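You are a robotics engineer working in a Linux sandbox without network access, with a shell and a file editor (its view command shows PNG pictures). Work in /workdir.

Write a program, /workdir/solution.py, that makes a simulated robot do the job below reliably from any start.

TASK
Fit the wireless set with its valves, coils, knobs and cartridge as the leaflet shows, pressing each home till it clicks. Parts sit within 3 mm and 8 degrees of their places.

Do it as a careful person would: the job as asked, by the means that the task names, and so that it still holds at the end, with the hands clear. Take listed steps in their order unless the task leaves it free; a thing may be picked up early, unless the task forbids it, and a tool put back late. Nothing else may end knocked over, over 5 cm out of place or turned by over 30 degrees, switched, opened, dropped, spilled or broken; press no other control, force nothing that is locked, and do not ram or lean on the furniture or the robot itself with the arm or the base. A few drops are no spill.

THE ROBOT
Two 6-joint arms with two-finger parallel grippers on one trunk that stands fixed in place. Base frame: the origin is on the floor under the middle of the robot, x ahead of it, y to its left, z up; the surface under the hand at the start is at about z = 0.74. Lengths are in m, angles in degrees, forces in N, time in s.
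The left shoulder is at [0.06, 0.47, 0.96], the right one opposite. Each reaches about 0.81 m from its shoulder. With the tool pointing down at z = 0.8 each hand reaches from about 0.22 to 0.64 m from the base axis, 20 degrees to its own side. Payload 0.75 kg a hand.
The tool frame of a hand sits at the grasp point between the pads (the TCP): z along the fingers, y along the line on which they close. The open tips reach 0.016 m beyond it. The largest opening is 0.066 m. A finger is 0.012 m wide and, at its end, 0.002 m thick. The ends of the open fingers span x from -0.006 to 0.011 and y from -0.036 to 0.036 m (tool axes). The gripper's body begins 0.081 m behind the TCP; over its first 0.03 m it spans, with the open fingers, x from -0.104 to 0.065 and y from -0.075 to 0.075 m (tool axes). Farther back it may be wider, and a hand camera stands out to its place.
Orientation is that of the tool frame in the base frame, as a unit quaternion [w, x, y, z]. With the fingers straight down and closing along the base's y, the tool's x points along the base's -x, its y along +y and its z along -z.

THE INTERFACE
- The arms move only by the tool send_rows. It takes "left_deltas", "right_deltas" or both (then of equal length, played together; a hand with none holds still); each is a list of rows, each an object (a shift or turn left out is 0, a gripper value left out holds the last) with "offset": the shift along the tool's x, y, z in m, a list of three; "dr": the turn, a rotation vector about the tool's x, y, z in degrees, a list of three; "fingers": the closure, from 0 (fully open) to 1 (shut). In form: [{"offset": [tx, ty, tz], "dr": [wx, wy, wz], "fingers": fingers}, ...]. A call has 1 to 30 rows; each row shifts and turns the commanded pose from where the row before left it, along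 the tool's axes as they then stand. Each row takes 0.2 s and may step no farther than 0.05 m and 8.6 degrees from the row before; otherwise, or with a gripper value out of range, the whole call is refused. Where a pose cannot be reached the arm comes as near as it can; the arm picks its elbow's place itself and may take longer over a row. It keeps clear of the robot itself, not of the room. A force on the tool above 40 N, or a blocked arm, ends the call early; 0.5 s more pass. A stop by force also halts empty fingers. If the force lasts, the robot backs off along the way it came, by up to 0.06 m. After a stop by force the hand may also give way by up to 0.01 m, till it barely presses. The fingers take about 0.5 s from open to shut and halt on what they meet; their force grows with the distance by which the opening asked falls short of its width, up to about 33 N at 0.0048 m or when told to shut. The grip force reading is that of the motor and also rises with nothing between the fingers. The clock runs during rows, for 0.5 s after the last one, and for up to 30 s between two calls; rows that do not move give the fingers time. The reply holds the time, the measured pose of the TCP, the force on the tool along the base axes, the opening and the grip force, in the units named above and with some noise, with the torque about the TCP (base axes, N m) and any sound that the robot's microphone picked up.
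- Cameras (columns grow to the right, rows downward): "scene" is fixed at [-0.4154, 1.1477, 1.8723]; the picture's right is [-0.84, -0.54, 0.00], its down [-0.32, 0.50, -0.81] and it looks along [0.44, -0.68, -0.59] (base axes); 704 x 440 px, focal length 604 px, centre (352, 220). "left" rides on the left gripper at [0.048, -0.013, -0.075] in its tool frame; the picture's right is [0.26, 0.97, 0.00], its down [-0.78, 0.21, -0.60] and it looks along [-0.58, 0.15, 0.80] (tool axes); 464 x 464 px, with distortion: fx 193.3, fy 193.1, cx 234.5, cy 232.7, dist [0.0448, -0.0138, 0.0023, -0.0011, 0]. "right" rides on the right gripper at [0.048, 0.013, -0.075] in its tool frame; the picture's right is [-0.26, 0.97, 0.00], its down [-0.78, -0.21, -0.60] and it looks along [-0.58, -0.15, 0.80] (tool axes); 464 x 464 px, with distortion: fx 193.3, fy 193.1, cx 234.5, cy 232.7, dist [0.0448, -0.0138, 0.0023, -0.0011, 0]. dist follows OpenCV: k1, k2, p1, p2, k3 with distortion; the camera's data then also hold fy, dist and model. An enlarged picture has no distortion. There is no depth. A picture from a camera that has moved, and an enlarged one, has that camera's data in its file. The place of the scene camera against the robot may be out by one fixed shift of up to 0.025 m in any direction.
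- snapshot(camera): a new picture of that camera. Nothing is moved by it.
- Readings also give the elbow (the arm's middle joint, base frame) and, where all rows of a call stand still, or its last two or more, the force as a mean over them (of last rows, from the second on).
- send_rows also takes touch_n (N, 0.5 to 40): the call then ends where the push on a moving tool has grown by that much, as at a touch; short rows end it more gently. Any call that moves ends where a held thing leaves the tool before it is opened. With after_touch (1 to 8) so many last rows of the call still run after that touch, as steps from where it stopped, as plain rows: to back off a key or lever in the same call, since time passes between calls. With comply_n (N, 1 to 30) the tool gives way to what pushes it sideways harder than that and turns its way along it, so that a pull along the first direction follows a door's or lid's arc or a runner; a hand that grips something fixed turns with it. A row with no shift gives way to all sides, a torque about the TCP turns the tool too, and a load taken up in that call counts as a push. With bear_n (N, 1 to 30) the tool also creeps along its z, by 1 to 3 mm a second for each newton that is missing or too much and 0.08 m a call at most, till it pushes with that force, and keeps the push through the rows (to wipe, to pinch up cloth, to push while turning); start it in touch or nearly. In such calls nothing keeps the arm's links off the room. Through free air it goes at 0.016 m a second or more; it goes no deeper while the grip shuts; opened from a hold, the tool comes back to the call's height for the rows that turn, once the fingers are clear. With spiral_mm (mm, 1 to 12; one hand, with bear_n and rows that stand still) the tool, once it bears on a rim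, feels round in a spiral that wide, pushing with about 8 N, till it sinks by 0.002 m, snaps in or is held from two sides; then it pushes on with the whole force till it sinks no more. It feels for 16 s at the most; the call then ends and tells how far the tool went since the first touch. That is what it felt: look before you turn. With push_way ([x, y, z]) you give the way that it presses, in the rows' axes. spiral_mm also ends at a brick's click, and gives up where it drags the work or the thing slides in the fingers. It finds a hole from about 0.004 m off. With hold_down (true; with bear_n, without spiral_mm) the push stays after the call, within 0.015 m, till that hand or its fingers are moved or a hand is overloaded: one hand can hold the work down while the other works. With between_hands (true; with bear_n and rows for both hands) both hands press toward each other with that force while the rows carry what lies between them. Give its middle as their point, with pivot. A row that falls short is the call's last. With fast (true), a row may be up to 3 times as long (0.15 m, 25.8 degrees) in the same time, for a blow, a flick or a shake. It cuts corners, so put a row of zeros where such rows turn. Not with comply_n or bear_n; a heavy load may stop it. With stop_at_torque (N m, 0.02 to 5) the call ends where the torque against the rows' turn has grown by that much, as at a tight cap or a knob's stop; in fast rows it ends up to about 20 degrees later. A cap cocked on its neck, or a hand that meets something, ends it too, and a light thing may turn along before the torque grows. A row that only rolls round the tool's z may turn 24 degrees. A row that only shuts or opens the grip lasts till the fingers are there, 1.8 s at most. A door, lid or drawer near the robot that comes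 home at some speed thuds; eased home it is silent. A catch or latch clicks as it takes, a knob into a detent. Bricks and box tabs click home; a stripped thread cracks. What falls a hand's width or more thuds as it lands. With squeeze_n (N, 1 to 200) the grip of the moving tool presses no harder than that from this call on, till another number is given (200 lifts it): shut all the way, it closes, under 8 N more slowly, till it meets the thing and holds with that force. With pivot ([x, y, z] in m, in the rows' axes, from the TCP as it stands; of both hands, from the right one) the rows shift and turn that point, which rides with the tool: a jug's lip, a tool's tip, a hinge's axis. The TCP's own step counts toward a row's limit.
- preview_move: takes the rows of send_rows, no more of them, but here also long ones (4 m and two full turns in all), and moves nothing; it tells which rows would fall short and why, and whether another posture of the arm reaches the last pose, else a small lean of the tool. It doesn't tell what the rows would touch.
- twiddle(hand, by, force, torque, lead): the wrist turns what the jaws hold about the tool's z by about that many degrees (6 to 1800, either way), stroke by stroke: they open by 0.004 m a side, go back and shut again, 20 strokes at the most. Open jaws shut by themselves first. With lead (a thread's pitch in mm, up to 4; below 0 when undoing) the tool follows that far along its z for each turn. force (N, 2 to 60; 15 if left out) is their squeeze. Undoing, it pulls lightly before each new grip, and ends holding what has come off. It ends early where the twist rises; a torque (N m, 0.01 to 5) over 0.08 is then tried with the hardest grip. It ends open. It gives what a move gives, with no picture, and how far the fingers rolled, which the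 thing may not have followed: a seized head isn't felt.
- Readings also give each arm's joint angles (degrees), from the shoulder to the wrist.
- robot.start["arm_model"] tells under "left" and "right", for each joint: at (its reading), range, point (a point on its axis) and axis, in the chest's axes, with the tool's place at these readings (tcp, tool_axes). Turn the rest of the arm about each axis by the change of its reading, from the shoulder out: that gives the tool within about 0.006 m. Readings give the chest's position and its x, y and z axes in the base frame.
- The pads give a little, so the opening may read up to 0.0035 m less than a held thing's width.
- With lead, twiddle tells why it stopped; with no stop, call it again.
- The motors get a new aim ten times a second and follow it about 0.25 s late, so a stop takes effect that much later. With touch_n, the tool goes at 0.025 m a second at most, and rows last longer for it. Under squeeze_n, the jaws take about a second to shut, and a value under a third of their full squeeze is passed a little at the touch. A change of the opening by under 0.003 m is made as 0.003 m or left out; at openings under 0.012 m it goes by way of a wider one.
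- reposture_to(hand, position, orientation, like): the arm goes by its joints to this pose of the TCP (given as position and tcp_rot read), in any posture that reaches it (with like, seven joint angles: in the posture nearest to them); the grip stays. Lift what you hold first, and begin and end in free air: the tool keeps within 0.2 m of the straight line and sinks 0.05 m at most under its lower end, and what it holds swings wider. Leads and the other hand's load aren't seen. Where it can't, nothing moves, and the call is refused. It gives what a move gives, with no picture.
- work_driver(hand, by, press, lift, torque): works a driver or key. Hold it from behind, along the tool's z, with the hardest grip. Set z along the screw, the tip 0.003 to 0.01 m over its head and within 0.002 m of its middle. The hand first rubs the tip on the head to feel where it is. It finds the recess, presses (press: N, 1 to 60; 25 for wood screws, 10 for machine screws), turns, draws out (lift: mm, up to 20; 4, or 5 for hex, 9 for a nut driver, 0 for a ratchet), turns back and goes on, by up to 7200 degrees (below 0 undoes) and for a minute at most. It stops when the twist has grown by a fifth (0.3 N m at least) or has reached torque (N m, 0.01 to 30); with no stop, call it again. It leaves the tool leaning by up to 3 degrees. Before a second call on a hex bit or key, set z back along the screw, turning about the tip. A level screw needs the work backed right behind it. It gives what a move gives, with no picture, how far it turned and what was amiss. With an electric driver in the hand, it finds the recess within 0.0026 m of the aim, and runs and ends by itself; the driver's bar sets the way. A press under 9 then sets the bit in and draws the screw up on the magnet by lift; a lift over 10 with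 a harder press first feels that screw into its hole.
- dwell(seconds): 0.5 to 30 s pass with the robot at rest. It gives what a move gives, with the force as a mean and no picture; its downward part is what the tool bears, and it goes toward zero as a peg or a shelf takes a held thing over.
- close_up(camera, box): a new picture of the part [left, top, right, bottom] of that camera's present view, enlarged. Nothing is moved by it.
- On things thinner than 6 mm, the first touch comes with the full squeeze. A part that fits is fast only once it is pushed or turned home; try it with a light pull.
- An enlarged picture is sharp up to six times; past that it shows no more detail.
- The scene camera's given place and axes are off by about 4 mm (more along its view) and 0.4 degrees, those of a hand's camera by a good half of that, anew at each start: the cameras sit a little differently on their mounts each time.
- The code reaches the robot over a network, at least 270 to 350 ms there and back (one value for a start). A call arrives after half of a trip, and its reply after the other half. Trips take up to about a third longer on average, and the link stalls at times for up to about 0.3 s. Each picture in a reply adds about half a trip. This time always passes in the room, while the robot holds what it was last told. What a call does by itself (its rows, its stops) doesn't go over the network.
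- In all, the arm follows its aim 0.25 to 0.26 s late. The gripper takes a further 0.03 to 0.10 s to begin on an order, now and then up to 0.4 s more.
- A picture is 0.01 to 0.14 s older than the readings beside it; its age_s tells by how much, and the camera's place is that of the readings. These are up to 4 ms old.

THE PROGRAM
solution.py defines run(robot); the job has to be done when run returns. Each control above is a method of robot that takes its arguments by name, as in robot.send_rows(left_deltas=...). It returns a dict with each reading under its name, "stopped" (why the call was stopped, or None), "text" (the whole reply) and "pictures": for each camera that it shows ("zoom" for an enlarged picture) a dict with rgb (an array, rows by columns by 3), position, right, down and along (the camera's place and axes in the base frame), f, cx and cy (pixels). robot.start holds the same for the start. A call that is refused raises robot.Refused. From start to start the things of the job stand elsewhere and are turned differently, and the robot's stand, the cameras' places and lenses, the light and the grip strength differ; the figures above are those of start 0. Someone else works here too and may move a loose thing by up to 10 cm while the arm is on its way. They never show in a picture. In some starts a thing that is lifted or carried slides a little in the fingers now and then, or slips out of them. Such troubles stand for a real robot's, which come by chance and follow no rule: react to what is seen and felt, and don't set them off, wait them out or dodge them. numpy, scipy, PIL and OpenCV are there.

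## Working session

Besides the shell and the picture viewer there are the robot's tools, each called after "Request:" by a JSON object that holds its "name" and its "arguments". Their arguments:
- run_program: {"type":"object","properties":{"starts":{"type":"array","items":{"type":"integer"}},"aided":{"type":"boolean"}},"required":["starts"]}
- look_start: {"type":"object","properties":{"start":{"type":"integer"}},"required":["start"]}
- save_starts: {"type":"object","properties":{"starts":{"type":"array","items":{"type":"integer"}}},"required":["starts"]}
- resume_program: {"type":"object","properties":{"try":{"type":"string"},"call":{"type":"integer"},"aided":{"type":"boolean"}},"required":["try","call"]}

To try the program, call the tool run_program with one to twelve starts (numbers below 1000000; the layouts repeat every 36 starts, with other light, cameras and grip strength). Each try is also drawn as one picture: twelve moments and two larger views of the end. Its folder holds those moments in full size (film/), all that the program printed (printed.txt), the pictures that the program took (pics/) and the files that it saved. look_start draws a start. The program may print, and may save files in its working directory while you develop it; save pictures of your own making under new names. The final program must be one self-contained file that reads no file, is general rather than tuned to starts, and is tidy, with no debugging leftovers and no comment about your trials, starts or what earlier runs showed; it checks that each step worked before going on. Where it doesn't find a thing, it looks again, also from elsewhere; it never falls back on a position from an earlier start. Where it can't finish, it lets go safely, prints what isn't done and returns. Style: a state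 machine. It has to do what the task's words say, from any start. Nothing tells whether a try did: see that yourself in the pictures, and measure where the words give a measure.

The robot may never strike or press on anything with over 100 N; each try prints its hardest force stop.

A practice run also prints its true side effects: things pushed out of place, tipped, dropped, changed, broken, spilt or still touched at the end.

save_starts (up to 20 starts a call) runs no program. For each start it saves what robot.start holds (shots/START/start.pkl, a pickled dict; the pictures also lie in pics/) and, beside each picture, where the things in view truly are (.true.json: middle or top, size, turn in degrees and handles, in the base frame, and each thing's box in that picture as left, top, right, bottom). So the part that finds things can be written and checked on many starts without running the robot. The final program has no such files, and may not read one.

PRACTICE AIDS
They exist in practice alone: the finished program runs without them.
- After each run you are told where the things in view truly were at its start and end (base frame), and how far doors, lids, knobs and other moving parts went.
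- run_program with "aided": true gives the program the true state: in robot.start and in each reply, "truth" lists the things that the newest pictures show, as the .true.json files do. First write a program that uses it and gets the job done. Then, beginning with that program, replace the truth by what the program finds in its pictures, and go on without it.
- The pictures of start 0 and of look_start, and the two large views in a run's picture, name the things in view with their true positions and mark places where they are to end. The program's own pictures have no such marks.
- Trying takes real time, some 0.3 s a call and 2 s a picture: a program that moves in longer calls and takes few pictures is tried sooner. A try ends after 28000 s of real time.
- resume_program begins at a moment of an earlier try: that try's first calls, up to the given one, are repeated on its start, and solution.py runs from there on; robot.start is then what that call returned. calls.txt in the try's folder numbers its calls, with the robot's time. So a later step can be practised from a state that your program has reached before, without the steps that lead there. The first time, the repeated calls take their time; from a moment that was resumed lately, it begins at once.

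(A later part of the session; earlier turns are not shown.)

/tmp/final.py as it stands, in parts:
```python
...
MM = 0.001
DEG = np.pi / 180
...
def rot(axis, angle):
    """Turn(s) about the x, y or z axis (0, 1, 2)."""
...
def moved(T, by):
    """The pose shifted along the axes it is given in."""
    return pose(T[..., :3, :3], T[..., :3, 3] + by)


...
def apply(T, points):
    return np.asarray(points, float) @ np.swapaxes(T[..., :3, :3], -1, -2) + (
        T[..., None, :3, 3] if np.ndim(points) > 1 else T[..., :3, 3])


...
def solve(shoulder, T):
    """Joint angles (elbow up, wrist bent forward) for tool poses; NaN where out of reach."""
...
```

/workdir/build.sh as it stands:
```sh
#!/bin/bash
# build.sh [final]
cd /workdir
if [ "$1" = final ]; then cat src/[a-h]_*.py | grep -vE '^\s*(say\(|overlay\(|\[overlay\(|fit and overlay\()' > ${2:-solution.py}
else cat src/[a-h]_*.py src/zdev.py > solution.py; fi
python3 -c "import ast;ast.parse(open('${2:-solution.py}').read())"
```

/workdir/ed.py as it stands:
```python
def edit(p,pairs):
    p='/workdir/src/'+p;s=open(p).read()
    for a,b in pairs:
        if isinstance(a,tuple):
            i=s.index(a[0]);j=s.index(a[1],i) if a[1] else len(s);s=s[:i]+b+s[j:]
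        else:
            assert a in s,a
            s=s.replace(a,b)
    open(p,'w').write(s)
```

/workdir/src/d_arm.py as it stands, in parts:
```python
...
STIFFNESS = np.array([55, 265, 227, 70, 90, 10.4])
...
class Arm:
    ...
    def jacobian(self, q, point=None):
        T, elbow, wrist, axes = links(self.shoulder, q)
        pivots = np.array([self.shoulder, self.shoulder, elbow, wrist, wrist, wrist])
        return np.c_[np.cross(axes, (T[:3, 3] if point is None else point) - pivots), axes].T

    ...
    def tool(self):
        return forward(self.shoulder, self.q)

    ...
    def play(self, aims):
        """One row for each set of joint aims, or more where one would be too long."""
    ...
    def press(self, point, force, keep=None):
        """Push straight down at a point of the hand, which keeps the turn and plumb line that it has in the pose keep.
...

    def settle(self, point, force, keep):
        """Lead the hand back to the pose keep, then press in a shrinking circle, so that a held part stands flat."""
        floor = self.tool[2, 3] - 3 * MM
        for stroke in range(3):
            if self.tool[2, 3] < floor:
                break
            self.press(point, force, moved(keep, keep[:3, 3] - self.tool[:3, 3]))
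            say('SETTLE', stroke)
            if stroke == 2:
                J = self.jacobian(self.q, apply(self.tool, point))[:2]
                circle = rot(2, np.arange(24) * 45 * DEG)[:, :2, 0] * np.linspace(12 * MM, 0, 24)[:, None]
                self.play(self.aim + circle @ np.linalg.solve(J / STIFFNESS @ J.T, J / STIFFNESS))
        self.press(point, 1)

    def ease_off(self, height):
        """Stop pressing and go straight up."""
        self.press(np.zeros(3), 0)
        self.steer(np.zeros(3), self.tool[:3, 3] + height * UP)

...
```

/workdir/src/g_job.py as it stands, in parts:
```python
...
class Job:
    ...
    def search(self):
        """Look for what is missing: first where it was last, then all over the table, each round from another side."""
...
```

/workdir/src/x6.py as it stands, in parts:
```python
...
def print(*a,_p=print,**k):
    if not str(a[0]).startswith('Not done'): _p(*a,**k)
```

```bash
cd /workdir && for d in runs/052_*; do echo $d; grep TRUTH $d/trace.txt | python3 -c "
import sys,re
o=''
for l in sys.stdin:
    w=l.split()
    if w[1]=='keep': continue
    t=re.search(r'tilt (\d+)',l).group(1);z=l.split('[')[2].split(']')[0].split()[-1]
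    o+=' %s:%s%s'%(w[1][:3],t,'(%s)'%z if w[1]!='released' else ' |')
print(o)"; done; ./sm.py 052 | cut -c1-330
```

```text
runs/052_start18
 cli:1(-4.6) ret:1(-4.8) sti:0(-5.4) rel:0 | cli:0(-5.6) ret:0(-6.) sti:0(-7.) rel:0 | cli:1(-3.5) ret:1(-3.8) sti:0(-4.8) rel:0 |
runs/052_start26
 cli:0(-4.5) ret:0(-4.9) sti:0(-4.9) rel:0 | cli:0(-5.6) ret:0(-6.1) sti:0(-5.8) rel:0 | cli:0(-5.5) ret:0(-6.) sti:0(-6.) rel:0 |
runs/052_start31
 cli:1(-5.8) ret:0(-6.4) sti:0(-7.4) rel:0 | cli:0(-5.3) ret:0(-5.9) sti:0(-5.8) rel:0 | cli:1(-5.4) ret:1(-6.) sti:0(-6.5) rel:0 |
runs/052_start48
 cli:1(-4.5) ret:0(-5.2) sti:0(-6.2) rel:0 | cli:2(-3.9) ret:1(-4.2) sti:0(-4.6) rel:0 | cli:0(-4.1) ret:0(-4.7) sti:0(-4.9) rel:0 |
runs/052_start54
 cli:0(-4.2) ret:0(-4.4) sti:0(-4.6) rel:0 | cli:0(-6.3) ret:0(-6.7) sti:0(-7.4) rel:0 | cli:0(-4.) ret:0(-4.3) sti:0(-4.5) rel:0 |
runs/052_start55
 cli:1(-4.2) ret:1(-4.2) sti:0(-5.1) rel:1 | cli:1(-4.) ret:1(-4.) sti:0(-5.7) rel:0 | cli:0(-4.) ret:0(-4.1) sti:0(-5.1) rel:0 |
runs/052_start61
 cli:1(-4.5) ret:0(-4.8) sti:0(-5.6) rel:0 | cli:3(-0.3) ret:2(-1.) sti:0(-3.4) rel:0 | cli:1(-4.6) ret:1(-4.9) sti:0(-5.6) rel:0 |
runs/052_start64
 cli:3(-0.6) ret:2(-0.9) sti:0(-3.) rel:0 | cli:2(-4.2) ret:1(-4.8) sti:0(-6.3) rel:0 | cli:1(-5.6) ret:1(-5.9) sti:0(-5.9) rel:0 |
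052_start18  >Vr_ >Vr_ Vrep* Vreep*SS >Vr_ Vr_ Vreepp* cpu124 | 
052_start26  >Vr_ Vreepp* Vreepp* Vr !right arm was stopped:  9 (right hand): held thing left tool; commande!SS >Vr_ Vreep* cpu98 | 
052_start31  Vrep* >Vr_ Vreepp* Vrepp* cpu69 | 
052_start48  >Vr_ Vreepp* Vreeepeepeppepepepeepep_ Vreepp* Vreepp* cpu89 | 
052_start54  >Vr_ >Vr_ >Vr_ Vreeppp* Vreep* Vr Vr !right arm was stopped:  8 (right hand): held thing left tool; commande!S Vreepp*(z3.2 m0.56) cpu114 | 
052_start55  Vreepp* Vreepp* Vreepp* cpu52 | 
052_start61  Vrepp* Vrepp* Vreepp* cpu57 | 
052_start64  Vreeppepp* Vreepepepeppp*(z0.1 m0.22) Vreppeepepepeepepeepeep_ Vrep* cpu93 | 
```

```bash
cd /workdir; grep -n -E "MOVE|ENTRY|PRESSED|respun|held|grip |seat cost" runs/052_start64/trace.txt | cut -c1-170 | tail -62 | head -56
```

```text
222:   ENTRY valve 2 [-0.2 -2.1  1.4] aside [-0.2 -0.4] [-0.3  2.1] bias [ 0.1 -1.5  1.3]
229:   PRESSED height 9.5 tilt 2.5 slid 0.5 False
233:   PRESSED height 9.7 tilt 2.1 slid 0.4 False
249:   ENTRY valve 3 [-0.3 -2.3  1. ] aside [-0.3 -1.1] [-0.3  1.5] bias [ 0.  -1.6  1.3]
259:   PRESSED height 5.4 tilt 4.1 slid 1.5 False
267:   PRESSED height 2.2 tilt 3.8 slid 1.8 False
278:   PRESSED height 1.8 tilt 2.2 slid 2.0 True
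292:MOVE valve right 0.1 [ 322.1 -502.6  758.3] 
308:   grip right 0.1 opening 56 tilt 36 True
311:at grip [-0.4 -0.2  0.4  0.4 -0.1  0.3] [ 1.8 -0.1  3.6]
313:held 154 [ 0.1 -0.5 -2.2  0.4  0.9  0.1] merit 0.69
315:   seat cost 0.0
317:held 155 [ 0.2 -0.2  1.6 -1.4 -0.9 -0.5] merit 0.64
332:   ENTRY valve 1 [ 0.3 -0.2  1.8] aside [0.3 1.9] [0.3 4.4] bias [0. 0. 0.]
346:   ENTRY valve 2 [-0.3 -3.   1.1] aside [-0.3 -1.7] [-0.3  0.8] bias [ 0.  -1.3  1.1]
356:   PRESSED height 10.7 tilt 5.9 slid 1.1 False
372:   ENTRY valve 3 [-1.1  0.8 -0.9] aside [-1.  -0.3] [-1.1  2.3] bias [ 0.  -1.3  1.1]
380:   PRESSED height 8.8 tilt 9.1 slid 1.7 False
397:   ENTRY valve 4 [-0.6 -0.5 -0.5] aside [-0.6 -1.3] [-0.7  2.2] bias [-0.   0.2 -0.1]
405:   PRESSED height 10.3 tilt 7.6 slid 1.3 False
422:   ENTRY valve 5 [1.1 0.3 0.4] aside [1.  1.2] [0.8 6. ] bias [-0.   0.6 -0.3]
428:   PRESSED height 10.7 tilt 1.0 slid 0.3 False
434:   PRESSED height 7.4 tilt 2.3 slid 0.3 False
442:   PRESSED height 5.4 tilt 3.1 slid 0.3 False
452:   PRESSED height 1.9 tilt 1.9 slid 0.7 True
466:MOVE valve right 0.0 [ 304.4 -414.5  757.2] 
480:   grip right 0.0 opening 56 tilt 34 True
483:at grip [-0.9  0.3 -1.4 -1.9  0.1 -0.6] [2.4 0.3 2.5]
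485:held 222 [ 0.   1.1 -0.6  0.2 -0.2 -1. ] merit 0.65
487:   seat cost 0.0
489:held 223 [-0.3  0.1  1.3 -0.2  0.6 -0.3] merit 0.66
504:   ENTRY valve 1 [-0.5 -1.5  0. ] aside [-0.5 -1.5] [-0.4  0.9] bias [0. 0. 0.]
512:   PRESSED height 9.1 tilt 3.4 slid 1.2 False
518:   PRESSED height 8.6 tilt 2.6 slid 1.6 False
534:   ENTRY valve 2 [0.2 0.6 1.3] aside [0.4 2.3] [0.8 5. ] bias [-0. -0.  0.]
548:   ENTRY valve 3 [-0.7 -1.9  0.1] aside [-0.7 -1.8] [-0.3  0.9] bias [-0.1 -1.   0.8]
559:   PRESSED height 10.3 tilt 1.5 slid 0.2 False
573:   ENTRY valve 4 [ 0.1 -0.5  0.3] aside [ 0.1 -0.1] [0.5 2.6] bias [-0.1 -0.5  0.4]
584:   PRESSED height 10.8 tilt 1.2 slid 0.6 False
598:   ENTRY valve 5 [-0.6 -0.6 -0.5] aside [-0.7 -1.3] [-0.3  1.5] bias [-0.1 -0.4  0.3]
609:   PRESSED height 10.6 tilt 0.7 slid 0.5 False
623:   ENTRY valve 6 [1.4 0.2 0.9] aside [1.7 1.4] [2.2 4.3] bias [ 0.   0.3 -0.2]
639:   ENTRY valve 7 [-1.5 -1.3 -0.3] aside [-1.5 -1.6] [-1.2  1.1] bias [-0.1 -0.7  0.5]
650:   PRESSED height 10.6 tilt 2.6 slid 0.5 False
666:   ENTRY valve 8 [1.  0.  0.8] aside [1.2 1.2] [1.7 4.1] bias [-0.  -0.1  0. ]
677:   PRESSED height 12.1 tilt 1.9 slid 0.3 False
691:   ENTRY valve 9 [1.5 0.9 1. ] aside [1.8 2.4] [2.3 5.4] bias [-0.1 -0.7  0.5]
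707:   ENTRY valve 10 [-1.4 -1.8  0.2] aside [-1.3 -1.5] [-1.   1.3] bias [-0.2 -1.1  0.8]
718:   PRESSED height 10.5 tilt 2.1 slid 1.2 False
732:   ENTRY valve 11 [ 0.7 -0.   1.5] aside [1.1 2. ] [1.6 5. ] bias [-0.1 -0.6  0.5]
748:   ENTRY valve 12 [-1.  -1.9  0.4] aside [-1.  -1.3] [-0.6  1.6] bias [-0.2 -1.5  1.1]
759:   PRESSED height 10.5 tilt 2.2 slid 1.0 False
764:held 326 [-0.1 -0.1 -0.7  0.9  0.2  1.1] merit 0.65
777:MOVE valve right 0.2 [ 286.7 -379.1  757.7] 
790:   grip right 0.2 opening 56 tilt 25 True
793:at grip [-1.1 -0.2 -0.2 -1.  -0.1 -0.5] [2.7 0.2 2.8]
```

```bash
cd /workdir && grep -n -E "MOVE|ENTRY|PRESSED|respun|held|grip |seat cost" runs/052_start48/trace.txt | cut -c1-170 | sed -n '14,62p'
```

```text
247:   PRESSED height 7.1 tilt 2.4 slid 0.2 False
253:   PRESSED height 5.2 tilt 2.0 slid 0.4 False
262:   PRESSED height 1.2 tilt 1.4 slid 0.8 True
276:MOVE valve right 0.0 [ 432.8 -511.   756.5] 
290:   grip right 0.4 opening 56 tilt 26 True
293:at grip [-0.1 -0.7 -1.  -2.9 -0.1 -0.8] [-6.2 -1.1  3.1]
295:held 141 [-0.5  0.1 -1.7 -0.4 -0.3 -0. ] merit 0.69
297:   seat cost 0.0
299:held 142 [ 0.7  0.4 -0.7  0.2 -2.7 -0.4] merit 0.64
314:   ENTRY valve 1 [0.1 1.3 2.3] aside [-0.3  4.4] [-0.6  7.3] bias [0. 0. 0.]
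330:   ENTRY valve 2 [-0.4 -2.6  3.1] aside [-0.7  1.7] [-0.9  4.7] bias [ 0.2 -1.9  1.4]
346:   ENTRY valve 3 [ 0.9 -4.2  2. ] aside [ 0.6 -1.4] [0.3 1.5] bias [ 0.3 -3.4  2.4]
357:   PRESSED height 10.7 tilt 0.4 slid 0.2 False
371:   ENTRY valve 4 [ 0.5 -2.3  3.6] aside [-0.  3.] [-0.3  6.1] bias [ 0.3 -3.   2.1]
385:   ENTRY valve 5 [-0.8 -6.7  2.1] aside [-1.  -3.5] [-1.3 -0.5] bias [ 0.4 -4.4  3. ]
396:   PRESSED height 10.3 tilt 1.7 slid 0.1 False
410:   ENTRY valve 6 [ 0.  -5.4  3.1] aside [-0.4 -0.8] [-0.6  2.3] bias [ 0.3 -3.6  2.5]
421:   PRESSED height 10.8 tilt 1.8 slid 0.3 False
431:   PRESSED height 12.4 tilt 1.6 slid 0.3 False
447:   ENTRY valve 7 [ 0.8 -2.7  1.2] aside [ 0.7 -1.1] [0.5 1.9] bias [ 0.4 -4.2  2.9]
458:   PRESSED height 9.7 tilt 1.7 slid 0.3 False
474:   ENTRY valve 8 [ 1.2 -4.   1.8] aside [ 0.9 -1.5] [0.5 1.5] bias [ 0.2 -2.7  1.9]
485:   PRESSED height 11.0 tilt 1.0 slid 0.2 False
499:   ENTRY valve 9 [-0.3 -2.5  2.8] aside [-0.8  1.5] [-1.2  4.5] bias [ 0.3 -2.6  1.8]
504:   PRESSED height 12.1 tilt 2.1 slid 0.2 False
518:   ENTRY valve 10 [ 0.8 -1.9  3.8] aside [0.2 3.6] [-0.1  6.7] bias [ 0.4 -3.5  2.4]
534:   ENTRY valve 11 [ 1.6 -3.9  1.9] aside [ 1.2 -1.4] [0.8 1.5] bias [ 0.5 -4.7  3.3]
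545:   PRESSED height 9.9 tilt 0.4 slid 0.2 False
559:   ENTRY valve 12 [ 0.1 -5.3  4. ] aside [-0.7  0.1] [-1.2  2.9] bias [ 0.4 -3.4  2.4]
564:   PRESSED height 12.5 tilt 0.2 slid 0.1 False
569:held 245 [-0.1 -0.   0.9 -0.5  1.  -0.6] merit 0.70
581:MOVE valve right 0.0 [ 292.1 -194.1  757.4] 
593:   grip right 0.0 opening 56 tilt 37 True
596:at grip [ 1.   0.  -0.2 -0.4  1.1 -0.4] [-3.7 -6.6  2.9]
598:held 257 [-0.1  0.9 -0.5 -0.3  0.6 -0.9] merit 0.74
600:   seat cost 0.0
602:held 258 [ 0.5  0.1  0.4  0.9 -1.5  0.2] merit 0.67
617:   ENTRY valve 1 [1.3 0.  1. ] aside [ 2.4 -0.5] [ 4.5 -1.5] bias [0. 0. 0.]
633:   ENTRY valve 2 [-1.1  0.3 -0.3] aside [-1.4  0.5] [ 0.8 -0.6] bias [-0.6  0.3  0.6]
641:   PRESSED height 7.0 tilt 1.0 slid 0.3 False
649:   PRESSED height 4.8 tilt 0.4 slid 0.4 False
659:   PRESSED height 0.9 tilt 1.0 slid 0.4 True
673:MOVE valve right 0.0 [ 344.8 -447.   755.8] 
687:   grip right 0.1 opening 56 tilt 35 True
690:at grip [ 0.4 -0.2  0.1 -0.5  1.1 -0.4] [-5.7  0.9  2.9]
692:held 295 [-0.4  1.1  0.5  0.5  1.4 -0.7] merit 0.73
694:   seat cost 0.1
696:held 296 [ 0.2  0.3 -0.6  0.5 -0.7 -0.2] merit 0.61
711:   ENTRY valve 1 [2.2 1.2 1.7] aside [4.3 1.5] [6.8 1.8] bias [0. 0. 0.]
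```

```bash
cd /workdir && python3 - <<'E'
from ed import edit
edit('d_arm.py',[(('    def settle(self','    def ease_off'),'''    def settle(self, point, force, keep):
        """Lead the hand back to the pose keep, then press round in a shrinking circle, so that a part stands flat."""
        floor = self.tool[2, 3] - 3 * MM
        for _ in range(3):
            if self.tool[2, 3] > floor:
                self.press(point, force, moved(keep, keep[:3, 3] - self.tool[:3, 3]))
        if self.tool[2, 3] > floor:
            J = self.jacobian(self.q, apply(self.tool, point))[:2]
            circle = rot(2, np.arange(24) * 45 * DEG)[:, :2, 0] * np.linspace(12 * MM, 0, 24)[:, None]
            self.play(self.aim + circle @ np.linalg.solve(J / STIFFNESS @ J.T, J / STIFFNESS))
        self.press(point, 1)

''')])
E
grep -n "def bear_down" -A30 src/d_arm.py; ./build.sh final /tmp/final.py; python3 lint.py /tmp/final.py; awk 'length>120' /tmp/final.py; ./build.sh; cp solution.py v/solution_053.py
```

```text
185:    def bear_down(self, point, most, way, aside=0):
186-        """Press ever harder, leaning that far aside, till something clicks or the point has sunk that far."""
187-        start, keep = apply(self.tool, point), moved(self.tool, aside)
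188-        for force in range(7, most + 1, 3):
189-            if self.clicked or apply(self.tool, point)[2] < start[2] - way:
190-                break
191-            self.press(point, force, keep)
192-            say('      press', force, (apply(self.tool, point) - start) / MM, self.force, mm(inverse(keep) @ self.tool)[3:])
193-        self.press(point, 1, keep)
194-        return keep
195-
196-    def settle(self, point, force, keep):
197-        """Lead the hand back to the pose keep, then press round in a shrinking circle, so that a part stands flat."""
198-        floor = self.tool[2, 3] - 3 * MM
199-        for _ in range(3):
200-            if self.tool[2, 3] > floor:
201-                self.press(point, force, moved(keep, keep[:3, 3] - self.tool[:3, 3]))
202-        if self.tool[2, 3] > floor:
203-            J = self.jacobian(self.q, apply(self.tool, point))[:2]
204-            circle = rot(2, np.arange(24) * 45 * DEG)[:, :2, 0] * np.linspace(12 * MM, 0, 24)[:, None]
205-            self.play(self.aim + circle @ np.linalg.solve(J / STIFFNESS @ J.T, J / STIFFNESS))
206-        self.press(point, 1)
207-
208-    def ease_off(self, height):
209-        """Stop pressing and go straight up."""
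210-        self.press(np.zeros(3), 0)
211-        self.steer(np.zeros(3), self.tool[:3, 3] + height * UP)
212-
213-    def rise(self, height):
214-        """Go up, or as much up as the joints allow."""
215-        self.glide([self.q + self.turns_for(np.zeros(3), np.r_[height * UP, 0, 0, 0])], SLOW)
```

Request:
{"name": "run_program", "arguments": {"starts": [69,70,71,72,73,74,75,76]}}

```text
start 69: the program ran to its end; ended at 1406 s after 946 calls; force stops 0; side effects: none; picture: runs/053_start69/film.png
truly, at the start (base frame, m): wireless set middle [0.435, -0.038, 0.782], turned -91.0 degrees; radio valve middle [0.342, -0.328, 0.758], turned -18.0 degrees; radio valve middle [0.418, -0.396, 0.758], turned -175.0 degrees; radio valve middle [0.557, -0.378, 0.758], turned -158.0 degrees; red coil middle [0.587, 0.317, 0.749], turned -102.0 degrees; green coil middle [0.446, 0.367, 0.749], turned 164.0 degrees; tuning knob middle [0.268, 0.235, 0.751], turned 6.0 degrees; tuning knob middle [0.316, 0.367, 0.751], turned -9.0 degrees; yellow cartridge middle [0.289, -0.224, 0.746], turned 100.0 degrees; coil block middle [0.464, 0.264, 0.752], turned -107.0 degrees; cartridge rest middle [0.38, -0.346, 0.746], turned -90.0 degrees
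truly, at the end (base frame, m): wireless set middle [0.435, -0.038, 0.782], turned -91.0 degrees; radio valve middle [0.483, -0.094, 0.857], turned 179.0 degrees; radio valve middle [0.482, -0.169, 0.857], turned 179.0 degrees; radio valve middle [0.485, -0.019, 0.857], turned 179.0 degrees; red coil middle [0.483, 0.113, 0.847], turned 90.0 degrees; green coil middle [0.482, 0.064, 0.847], turned 89.0 degrees; tuning knob middle [0.392, 0.068, 0.821], turned -91.0 degrees; tuning knob middle [0.387, -0.141, 0.821], turned -141.0 degrees; yellow cartridge middle [0.39, -0.037, 0.816], turned 89.0 degrees; cartridge rest middle [0.38, -0.346, 0.746], turned -90.0 degrees; coil block middle [0.465, 0.264, 0.752], turned -107.0 degrees

start 70: the program ran to its end; ended at 1787 s after 1051 calls; force stops 0; side effects: none; picture: runs/053_start70/film.png
truly, at the start (base frame, m): wireless set middle [0.472, 0.004, 0.782], turned -18.0 degrees; radio valve middle [0.526, -0.443, 0.764], turned -87.0 degrees; radio valve middle [0.642, -0.439, 0.758], turned -25.0 degrees; radio valve middle [0.427, -0.272, 0.757], turned -80.0 degrees; red coil middle [0.265, 0.293, 0.749], turned 12.0 degrees; green coil middle [0.306, 0.367, 0.749], turned -107.0 degrees; tuning knob middle [0.332, 0.271, 0.751], turned 66.0 degrees; tuning knob middle [0.51, 0.395, 0.751], turned 61.0 degrees; yellow cartridge middle [0.319, -0.367, 0.746], turned -124.0 degrees; cartridge rest middle [0.43, -0.346, 0.746], turned -90.0 degrees; coil block middle [0.545, 0.264, 0.752], turned -90.0 degrees; valve block middle [0.529, -0.296, 0.752], turned -85.0 degrees
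truly, at the end (base frame, m): wireless set middle [0.472, 0.004, 0.782], turned -18.0 degrees; radio valve middle [0.526, -0.443, 0.764], turned -87.0 degrees; radio valve middle [0.642, -0.439, 0.758], turned -25.0 degrees; radio valve middle [0.427, -0.272, 0.757], turned -80.0 degrees; red coil middle [0.265, 0.293, 0.749], turned 12.0 degrees; green coil middle [0.306, 0.367, 0.749], turned -107.0 degrees; tuning knob middle [0.359, -0.006, 0.821], turned 161.0 degrees; tuning knob middle [0.539, -0.046, 0.819], turned 6.0 degrees; cartridge rest middle [0.43, -0.346, 0.746], turned -90.0 degrees
Giving up: a part cannot be found.
Not done: a knob is not pressed home.
Not done: a red coil is not pressed home.
Not done: a green coil is not pressed home.
Not done: a valve is not pressed home.
Not done: a valve is not pressed home.
Not done: a valve is not pressed home.

start 71: the program ran to its end; ended at 1296 s after 902 calls; force stops 0; side effects: none; picture: runs/053_start71/film.png
truly, at the start (base frame, m): wireless set middle [0.348, -0.143, 0.782], turned 93.0 degrees; radio valve middle [0.53, -0.22, 0.758], turned 136.0 degrees; radio valve middle [0.382, -0.45, 0.761], turned 6.0 degrees; radio valve middle [0.47, -0.62, 0.758], turned 113.0 degrees; red coil middle [0.574, -0.15, 0.749], turned -172.0 degrees; green coil middle [0.428, 0.312, 0.749], turned 158.0 degrees; tuning knob middle [0.592, 0.235, 0.751], turned 15.0 degrees; tuning knob middle [0.331, 0.139, 0.751], turned -166.0 degrees; yellow cartridge middle [0.295, -0.473, 0.746], turned -102.0 degrees; coil block middle [0.455, 0.203, 0.752], turned -100.0 degrees; cartridge rest middle [0.361, -0.41, 0.746], turned -68.0 degrees; valve block middle [0.49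, -0.481, 0.752], turned -90.0 degrees
truly, at the end (base frame, m): wireless set middle [0.348, -0.143, 0.782], turned 93.0 degrees; radio valve middle [0.292, -0.016, 0.857], turned 3.0 degrees; radio valve middle [0.299, -0.165, 0.857], turned 93.0 degrees; radio valve middle [0.296, -0.09, 0.857], turned -177.0 degrees; red coil middle [0.31, -0.297, 0.847], turned -88.0 degrees; green coil middle [0.307, -0.248, 0.847], turned 92.0 degrees; tuning knob middle [0.388, -0.036, 0.821], turned -58.0 degrees; tuning knob middle [0.397, -0.246, 0.821], turned -57.0 degrees; yellow cartridge middle [0.393, -0.143, 0.816], turned 93.0 degrees; cartridge rest middle [0.361, -0.409, 0.746], turned -68.0 degrees; coil block middle [0.455, 0.203, 0.752], turned -100.0 degrees

start 72: the program ran to its end; ended at 1108 s after 742 calls; force stops 0; side effects: none; picture: runs/053_start72/film.png
truly, at the start (base frame, m): wireless set middle [0.414, -0.041, 0.782], turned -94.0 degrees; radio valve middle [0.676, -0.481, 0.758], turned -41.0 degrees; radio valve middle [0.403, -0.458, 0.758], turned -50.0 degrees; radio valve middle [0.462, -0.536, 0.758], turned -84.0 degrees; red coil middle [0.326, 0.384, 0.749], turned 4.0 degrees; green coil middle [0.579, 0.128, 0.749], turned -155.0 degrees; tuning knob middle [0.373, 0.22, 0.751], turned 179.0 degrees; tuning knob middle [0.242, 0.245, 0.751], turned -23.0 degrees; yellow cartridge middle [0.34, -0.265, 0.746], turned -13.0 degrees; cartridge rest middle [0.38, -0.346, 0.746], turned -90.0 degrees; coil block middle [0.495, 0.264, 0.752], turned -90.0 degrees
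truly, at the end (base frame, m): wireless set middle [0.414, -0.041, 0.782], turned -94.0 degrees; radio valve middle [0.454, -0.175, 0.857], turned 176.0 degrees; radio valve middle [0.465, -0.025, 0.857], turned 176.0 degrees; radio valve middle [0.459, -0.1, 0.857], turned 176.0 degrees; red coil middle [0.471, 0.107, 0.847], turned 85.0 degrees; green coil middle [0.467, 0.058, 0.847], turned 86.0 degrees; tuning knob middle [0.377, 0.067, 0.821], turned 96.0 degrees; tuning knob middle [0.361, -0.142, 0.821], turned 43.0 degrees; yellow cartridge middle [0.369, -0.039, 0.816], turned -94.0 degrees; cartridge rest middle [0.38, -0.346, 0.746], turned -90.0 degrees

start 73: the program ran to its end; ended at 1217 s after 805 calls; force stops 1, the hardest at 40 N; side effects: none; picture: runs/053_start73/film.png
truly, at the start (base frame, m): wireless set middle [0.431, -0.049, 0.782], turned -89.0 degrees; radio valve middle [0.319, -0.337, 0.758], turned 106.0 degrees; radio valve middle [0.587, -0.308, 0.758], turned -15.0 degrees; radio valve middle [0.567, -0.457, 0.758], turned -10.0 degrees; red coil middle [0.648, 0.239, 0.749], turned -106.0 degrees; green coil middle [0.275, 0.332, 0.749], turned 154.0 degrees; tuning knob middle [0.431, 0.331, 0.751], turned 62.0 degrees; tuning knob middle [0.298, 0.251, 0.751], turned 161.0 degrees; yellow cartridge middle [0.366, -0.43, 0.746], turned 133.0 degrees; cartridge rest middle [0.381, -0.346, 0.746], turned -92.0 degrees; valve block middle [0.49, -0.381, 0.752], turned -90.0 degrees; coil block middle [0.558, 0.278, 0.752], turned -81.0 degrees
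truly, at the end (base frame, m): wireless set middle [0.431, -0.049, 0.782], turned -89.0 degrees; radio valve middle [0.483, -0.178, 0.857], turned -179.0 degrees; radio valve middle [0.482, -0.103, 0.857], turned -179.0 degrees; radio valve middle [0.481, -0.028, 0.857], turned -179.0 degrees; red coil middle [0.473, 0.104, 0.847], turned 91.0 degrees; green coil middle [0.474, 0.055, 0.847], turned 91.0 degrees; tuning knob middle [0.388, -0.155, 0.821], turned 65.0 degrees; tuning knob middle [0.384, 0.055, 0.821], turned 91.0 degrees; yellow cartridge middle [0.386, -0.05, 0.816], turned -89.0 degrees; cartridge rest middle [0.381, -0.346, 0.746], turned -92.0 degrees; valve block middle [0.49, -0.381, 0.752], turned -90.0 degrees

start 74: the program ran to its end; ended at 1391 s after 939 calls; force stops 0; side effects: none; picture: runs/053_start74/film.png
truly, at the start (base frame, m): wireless set middle [0.49, -0.154, 0.782], turned 177.0 degrees; radio valve middle [0.367, -0.448, 0.758], turned 111.0 degrees; radio valve middle [0.331, -0.389, 0.758], turned 71.0 degrees; radio valve middle [0.432, -0.327, 0.758], turned -180.0 degrees; red coil middle [0.347, 0.101, 0.749], turned -141.0 degrees; green coil middle [0.616, -0.011, 0.749], turned -110.0 degrees; tuning knob middle [0.31, 0.24, 0.751], turned -35.0 degrees; tuning knob middle [0.451, 0.088, 0.751], turned -104.0 degrees; yellow cartridge middle [0.57, -0.333, 0.746], turned 108.0 degrees; cartridge rest middle [0.431, -0.446, 0.746], turned -90.0 degrees; valve block middle [0.54, -0.481, 0.752], turned -90.0 degrees; coil block middle [0.545, 0.164, 0.752], turned -90.0 degrees; leaflet middle [0.799, -0.101, 0.873], turned -90.0 degrees
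truly, at the end (base frame, m): wireless set middle [0.49, -0.154, 0.782], turned 177.0 degrees; radio valve middle [0.357, -0.197, 0.857], turned 177.0 degrees; radio valve middle [0.433, -0.201, 0.857], turned 177.0 degrees; radio valve middle [0.507, -0.205, 0.857], turned -93.0 degrees; red coil middle [0.64, -0.206, 0.847], turned 176.0 degrees; green coil middle [0.591, -0.204, 0.847], turned -2.0 degrees; tuning knob middle [0.387, -0.103, 0.821], turned -4.0 degrees; tuning knob middle [0.597, -0.114, 0.821], turned -171.0 degrees; yellow cartridge middle [0.493, -0.109, 0.816], turned -3.0 degrees; cartridge rest middle [0.431, -0.446, 0.746], turned -90.0 degrees

start 75: the program ran to its end; ended at 1064 s after 727 calls; force stops 0; side effects: none; picture: runs/053_start75/film.png
truly, at the start (base frame, m): wireless set middle [0.44, -0.046, 0.782], turned -90.0 degrees; radio valve middle [0.55, -0.527, 0.757], turned -147.0 degrees; radio valve middle [0.34, -0.287, 0.758], turned 17.0 degrees; radio valve middle [0.618, -0.436, 0.758], turned 5.0 degrees; red coil middle [0.359, 0.37, 0.749], turned -101.0 degrees; green coil middle [0.37, 0.274, 0.749], turned 62.0 degrees; tuning knob middle [0.574, 0.395, 0.751], turned 119.0 degrees; tuning knob middle [0.236, 0.108, 0.751], turned 174.0 degrees; yellow cartridge middle [0.25, -0.033, 0.746], turned -179.0 degrees; coil block middle [0.495, 0.264, 0.752], turned -90.0 degrees; cartridge rest middle [0.38, -0.346, 0.746], turned -90.0 degrees; leaflet middle [0.669, 0.065, 0.873], turned -90.0 degrees
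truly, at the end (base frame, m): wireless set middle [0.44, -0.046, 0.782], turned -90.0 degrees; radio valve middle [0.49, -0.176, 0.857], turned -90.0 degrees; radio valve middle [0.49, -0.101, 0.857], turned 180.0 degrees; radio valve middle [0.49, -0.026, 0.857], turned 180.0 degrees; red coil middle [0.485, 0.106, 0.847], turned 90.0 degrees; green coil middle [0.485, 0.057, 0.847], turned 91.0 degrees; tuning knob middle [0.395, 0.059, 0.821], turned 30.0 degrees; tuning knob middle [0.395, -0.151, 0.821], turned 99.0 degrees; yellow cartridge middle [0.395, -0.047, 0.816], turned 90.0 degrees; cartridge rest middle [0.38, -0.346, 0.746], turned -90.0 degrees; coil block middle [0.495, 0.264, 0.752], turned -90.0 degrees

start 76: the program ran to its end; ended at 1397 s after 934 calls; force stops 0; side effects: none; picture: runs/053_start76/film.png
truly, at the start (base frame, m): wireless set middle [0.359, -0.089, 0.782], turned 91.0 degrees; radio valve middle [0.453, -0.584, 0.758], turned 135.0 degrees; radio valve middle [0.366, -0.486, 0.758], turned -134.0 degrees; radio valve middle [0.574, -0.228, 0.758], turned 113.0 degrees; red coil middle [0.503, 0.339, 0.749], turned 33.0 degrees; green coil middle [0.541, -0.066, 0.749], turned -119.0 degrees; tuning knob middle [0.603, 0.194, 0.751], turned 136.0 degrees; tuning knob middle [0.547, 0.063, 0.751], turned 94.0 degrees; yellow cartridge middle [0.347, -0.336, 0.746], turned 19.0 degrees; cartridge rest middle [0.38, -0.396, 0.746], turned -90.0 degrees; coil block middle [0.495, 0.214, 0.752], turned -90.0 degrees; valve block middle [0.49, -0.431, 0.752], turned -90.0 degrees
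truly, at the end (base frame, m): wireless set middle [0.359, -0.089, 0.782], turned 91.0 degrees; radio valve middle [0.309, -0.11, 0.857], turned -179.0 degrees; radio valve middle [0.308, -0.035, 0.857], turned -179.0 degrees; radio valve middle [0.306, 0.04, 0.857], turned -179.0 degrees; red coil middle [0.317, -0.242, 0.847], turned 90.0 degrees; green coil middle [0.316, -0.193, 0.847], turned 92.0 degrees; tuning knob middle [0.402, 0.017, 0.821], turned 16.0 degrees; tuning knob middle [0.406, -0.193, 0.821], turned -160.0 degrees; yellow cartridge middle [0.404, -0.088, 0.816], turned -89.0 degrees; cartridge rest middle [0.38, -0.396, 0.746], turned -90.0 degrees
```

```bash
cd /workdir; ./sm.py 053 | cut -c1-400; grep -n -E "MOVE|ENTRY|PRESSED|TROUBLE|reply|stray|seated\?|CHECK|PUSHED" runs/053_start70/trace.txt | cut -c1-170 | head -70
```

```text
053_start69  Crepp* Kl Klepp* Klepp* Gl !left arm was stopped:  9 (left hand): held thing left tool; commanded !S Glep* Rl !left arm was stopped:  16 (left hand): held thing left tool; commanded!S Rle×4p* >Vr_ >Vr_ >Vr_ Vreepp* Vrep* Vr_ Vreepp* I(z3.1 m0.47) cpu201 | 
053_start70  Cre* Kleppp(z13.4 m0.21 no)P(z13.2 m0.18 no)(z8.9 m0.04 no)P(z10. m0.04 no)(z8.2 m0.05 no)P(z9.8 m0.07 no)(z2.8 m0.02 no)SSS Klepp*S×8 KrS×27 >KrS×26 cpu493 | Giving up: a part cannot be found. / Not done: a knob is not pressed home. / Not done: a red coil is not pressed home. / Not done: a green coil is not pressed home. / Not done: a valve is not pressed home. / Not done: a valve is
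053_start71  Creee*(z3.3 m0.80) Krepp*(z-5.2 m0.62) Klep* Rr_ Gle* Rre×6ppp(z2.3 m0.79 no)P(z1.8 m0.78 no)(z-4.2 m0.86) >Vr !right arm was stopped:  8 (right hand): held thing left tool; commande!S Vrepp*(z0.4 m0.44) Vr !right arm was stopped:  6 (right hand): held thing left tool; commande!SS Vreepp* Vrep* I cpu158 | 
053_start72  Creepp*(z3.5 m0.78) Klepp* Klepp* >Gl_ Glep* Rlep* Vreepp* Vreepp* Vreepp* I cpu99 | 
053_start73  Cre* Klepp* Klep* >Rl_ >Gl !left arm was stopped:  1 (left hand): force on tool passed its limit a! >Gl_ Glep* Rleepp* Vrep*(z3.3 m0.53) >Vr_ Vreppp*(z-1.7 m0.49) Vrepp* I(z3.7 m0.51) cpu140 | 
053_start74  Crep* Krepp* Klepeppp* Rrep* ~Gl~S >Gl_S >Gl >Gl_ Gre×4p* Vreepp*(z3.6 m0.26) Vreep×4* Vreep×6* I cpu138 | 
053_start75  Crep* Krep×4* Klepp* Glep* Rlep* >Vr_ Vreep* Vreep* Vrepepp* I cpu114 | 
053_start76  Crep×4(z2. m0.84 no)P(z4.5 m0.79 no) >Kr_ Klepp* Krepeppp* Rle* >Gr !right arm was stopped:  8 (right hand): held thing left tool; commande!S >Gr_ Grep* >Vr_ Vreep* Vreeppepp* Vreep* I cpu148 | 
141:MOVE cartridge right 0.2 [ 319.7 -363.5  745.6] 
181:   ENTRY cartridge 1 [ 0.7 -0.3 -1.7] aside [ 1.1 -0.6] [ 1.1 -0.6] bias [0. 0. 0.]
186:  reply ['heard: snap']
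190:   PRESSED height -0.9 tilt 0.3 slid 0.2 True
193:   CHECK cartridge 105 [ 0.4  0.1  0.8 -0.   0.2  0.1] merit 0.69 clicked True
196:MOVE knob left 1.6 [509.1 395.7 753.1] 
234:   ENTRY knob 1 [-2.3 -2.  -2.6] aside [-9.6  3.2] [-9.6  3.2] bias [0. 0. 0.]
246:   PRESSED height 11.3 tilt 2.2 slid 0.2 False
258:   PRESSED height 11.4 tilt 1.7 slid 1.5 False
270:   PRESSED height 11.4 tilt 2.1 slid 1.3 False
273:   CHECK knob 138 [ -4.3  -3.6  13.4   3.6  -0.6 -65.2] merit 0.21 clicked False
278:   CHECK knob 140 [ -5.    0.3  13.2  -2.7  -4.3 -63.8] merit 0.18 clicked False
288:   PUSHED height -5.0 False
290:   CHECK knob 142 [ -3.7  -3.5   8.9   3.3  -1.  -62.4] merit 0.04 clicked False
295:   CHECK knob 144 [-0.   0.  10.  -0.1 -0.1 -9.5] merit 0.04 clicked False
305:   PUSHED height -4.2 False
307:   CHECK knob 146 [ -2.2  -8.    8.2   7.4   2.8 -42.6] merit 0.05 clicked False
312:   CHECK knob 148 [ -2.5  -8.3   9.8   7.4   3.  -52.5] merit 0.07 clicked False
315:   PUSHED height -8.7 False
317:   CHECK knob 150 [ 0.   0.1  2.8 -0.2  0.2 -8.2] merit 0.02 clicked False
324:  seated? 155 knob [-8.6 -2.1 13.3  0.5 -1.9  0.4] merit 0.06
325:  stray 156 knob [530.6 -67.2 815.3] [538.5 -85.6 832.4] tilt 42 merit 0.14
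332:  seated? 161 knob [-1.  -1.3  7.5 -0.4 -0.7 -0.7] merit 0.04
333:  stray 162 knob [526.5 -27.3 815.5] [528.2 -29.7 824.1] tilt 162 merit 0.30
345:  seated? 172 knob [ 1.3 -9.3 -2.2  1.  -0.2  1.2] merit 0.06
346:  stray 173 knob [520.5 -54.9 815.4] [526.3 -66.  825.3] tilt 124 merit 0.24
347:  stray 174 knob [438.4 -97.9 769.3] [432.5 -94.  789.7] tilt 84 merit 0.07
350:MOVE knob left 0.0 [330.9 274.7 751.6] 
389:   ENTRY knob 1 [-0.   0.4 -3.7] aside [2.1 2.1] [2.1 2.1] bias [0. 0. 0.]
394:   PRESSED height 3.7 tilt 0.6 slid 0.0 False
398:   PRESSED height 0.5 tilt 0.8 slid 0.1 False
401:  reply ['heard: snap']
405:   PRESSED height -0.8 tilt 1.1 slid 0.0 True
408:   CHECK knob 203 [ 0.2  0.   0.2 -0.2  0.3 -0.4] merit 0.78 clicked True
425:  stray 216 knob [503.2 -57.6 815.1] [489.7 -74.9 835.3] tilt 31 merit 0.25
447:  stray 234 knob [ 263.  -632.7  780.3] [ 270.  -616.4  787.5] tilt 49 merit 0.17
448:  stray 235 knob [ 331.8 -633.7  780.1] [ 324.8 -610.4  800.4] tilt 85 merit 0.02
462:  stray 245 knob [ 458.3 -632.7  788.2] [ 449.6 -618.8  797. ] tilt 125 merit 0.09
463:  stray 246 knob [ 391.6 -632.8  781.5] [ 386.7 -621.8  792. ] tilt 54 merit 0.16
464:  stray 247 knob [ 293.9 -633.2  791.2] [ 305.4 -614.8  801.2] tilt 54 merit 0.16
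473:  seated? 254 knob [-1.3 -4.3 11.  -1.2 -0.5  0.4] merit 0.08
474:  stray 255 knob [524.3 -32.7 815. ] [521.  -35.2 824.5] tilt 159 merit 0.22
475:  stray 256 knob [346.5 -15.  842.3] [352.6   0.5 853.4] tilt 54 merit 0.28
476:  stray 257 knob [341.1 -27.6 822.5] [341.8 -12.  832. ] tilt 125 merit 0.46
490:  seated? 269 knob [ 0.6  1.1 11.1 -0.4  0.1 -4. ] merit 0.01
491:  stray 270 knob [363.1 -72.7 776.3] [363.3 -85.9 800.4] tilt 60 merit 0.52
494:MOVE knob right 1.1 [363.3 -85.9 800.4] 
509:  seated? 282 knob [ 4.5 -0.4 10.9  0.1  0.9  4.3] merit 0.01
510:  stray 283 knob [521.7 -61.4 815.4] [524.9 -69.9 823.7] tilt 23 merit 0.23
523:  seated? 294 knob [-2.6 -2.1  2.4 -1.6 -0.3 11.4] merit 0.17
524:  stray 295 knob [516.5 -45.6 815. ] [521.7 -31.5 825.1] tilt 152 merit 0.25
525:  stray 296 knob [551.5 -58.4 817.2] [548.2 -41.6 825.8] tilt 125 merit 0.14
534:  seated? 303 knob [0. 0. 7. 0. 0. 0.] merit 0.00
535:  stray 304 knob [443.  -61.4 814.9] [443.2 -62.5 829.3] tilt 125 merit 0.04
536:  stray 305 knob [302.4 -53.1 775.7] [307.1 -52.8 796.6] tilt 74 merit 0.20
545:  stray 312 knob [897.8 207.4 792.1] [839.3 212.  810.7] tilt 82 merit 0.01
560:  stray 325 knob [ 506.6 -637.7  769.7] [ 497.9 -623.5  774.1] tilt 138 merit 0.17
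561:  stray 326 knob [ 551.8 -637.8  766.3] [ 548.2 -614.5  782.9] tilt 42 merit 0.04
580:  stray 341 knob [ 348.1 -637.6  774.1] [ 345.3 -631.8  783.4] tilt 122 merit 0.14
581:  stray 342 knob [ 322.5 -637.7  773.4] [ 338.7 -631.6  784. ] tilt 58 merit 0.13
582:  stray 343 knob [ 471.3 -637.7  780.5] [ 471.4 -627.1  792.8] tilt 58 merit 0.17
583:  stray 344 knob [ 346.1 -638.5  821.1] [ 347.  -617.1  840.2] tilt 50 merit 0.01
584:  stray 345 knob [ 371.3 -638.5  858.9] [ 366.2 -609.1  878.8] tilt 80 merit 0.00
595:  seated? 354 knob [-3.2 -5.7  0.  -0.8  0.1 -0.4] merit 0.01
596:  stray 355 knob [555.7 -59.3 830.3] [532.5 -76.2 831.9] tilt 86 merit 0.22
597:  stray 356 knob [559.5 -51.4 814.6] [533.4 -56.8 817.7] tilt 43 merit 0.11
598:  stray 357 knob [539.9 -68.8 814.8] [529.3 -79.1 836.1] tilt 81 merit 0.11
608:  seated? 365 knob [0. 0. 7. 0. 0. 2.] merit 0.00
616:  stray 371 knob [899.2 206.2 788.3] [874.2 209.6 798. ] tilt 124 merit 0.01
630:  stray 383 knob [ 918.1 -324.7  788.2] [ 896.2 -336.3  788.8] tilt 124 merit 0.01
```

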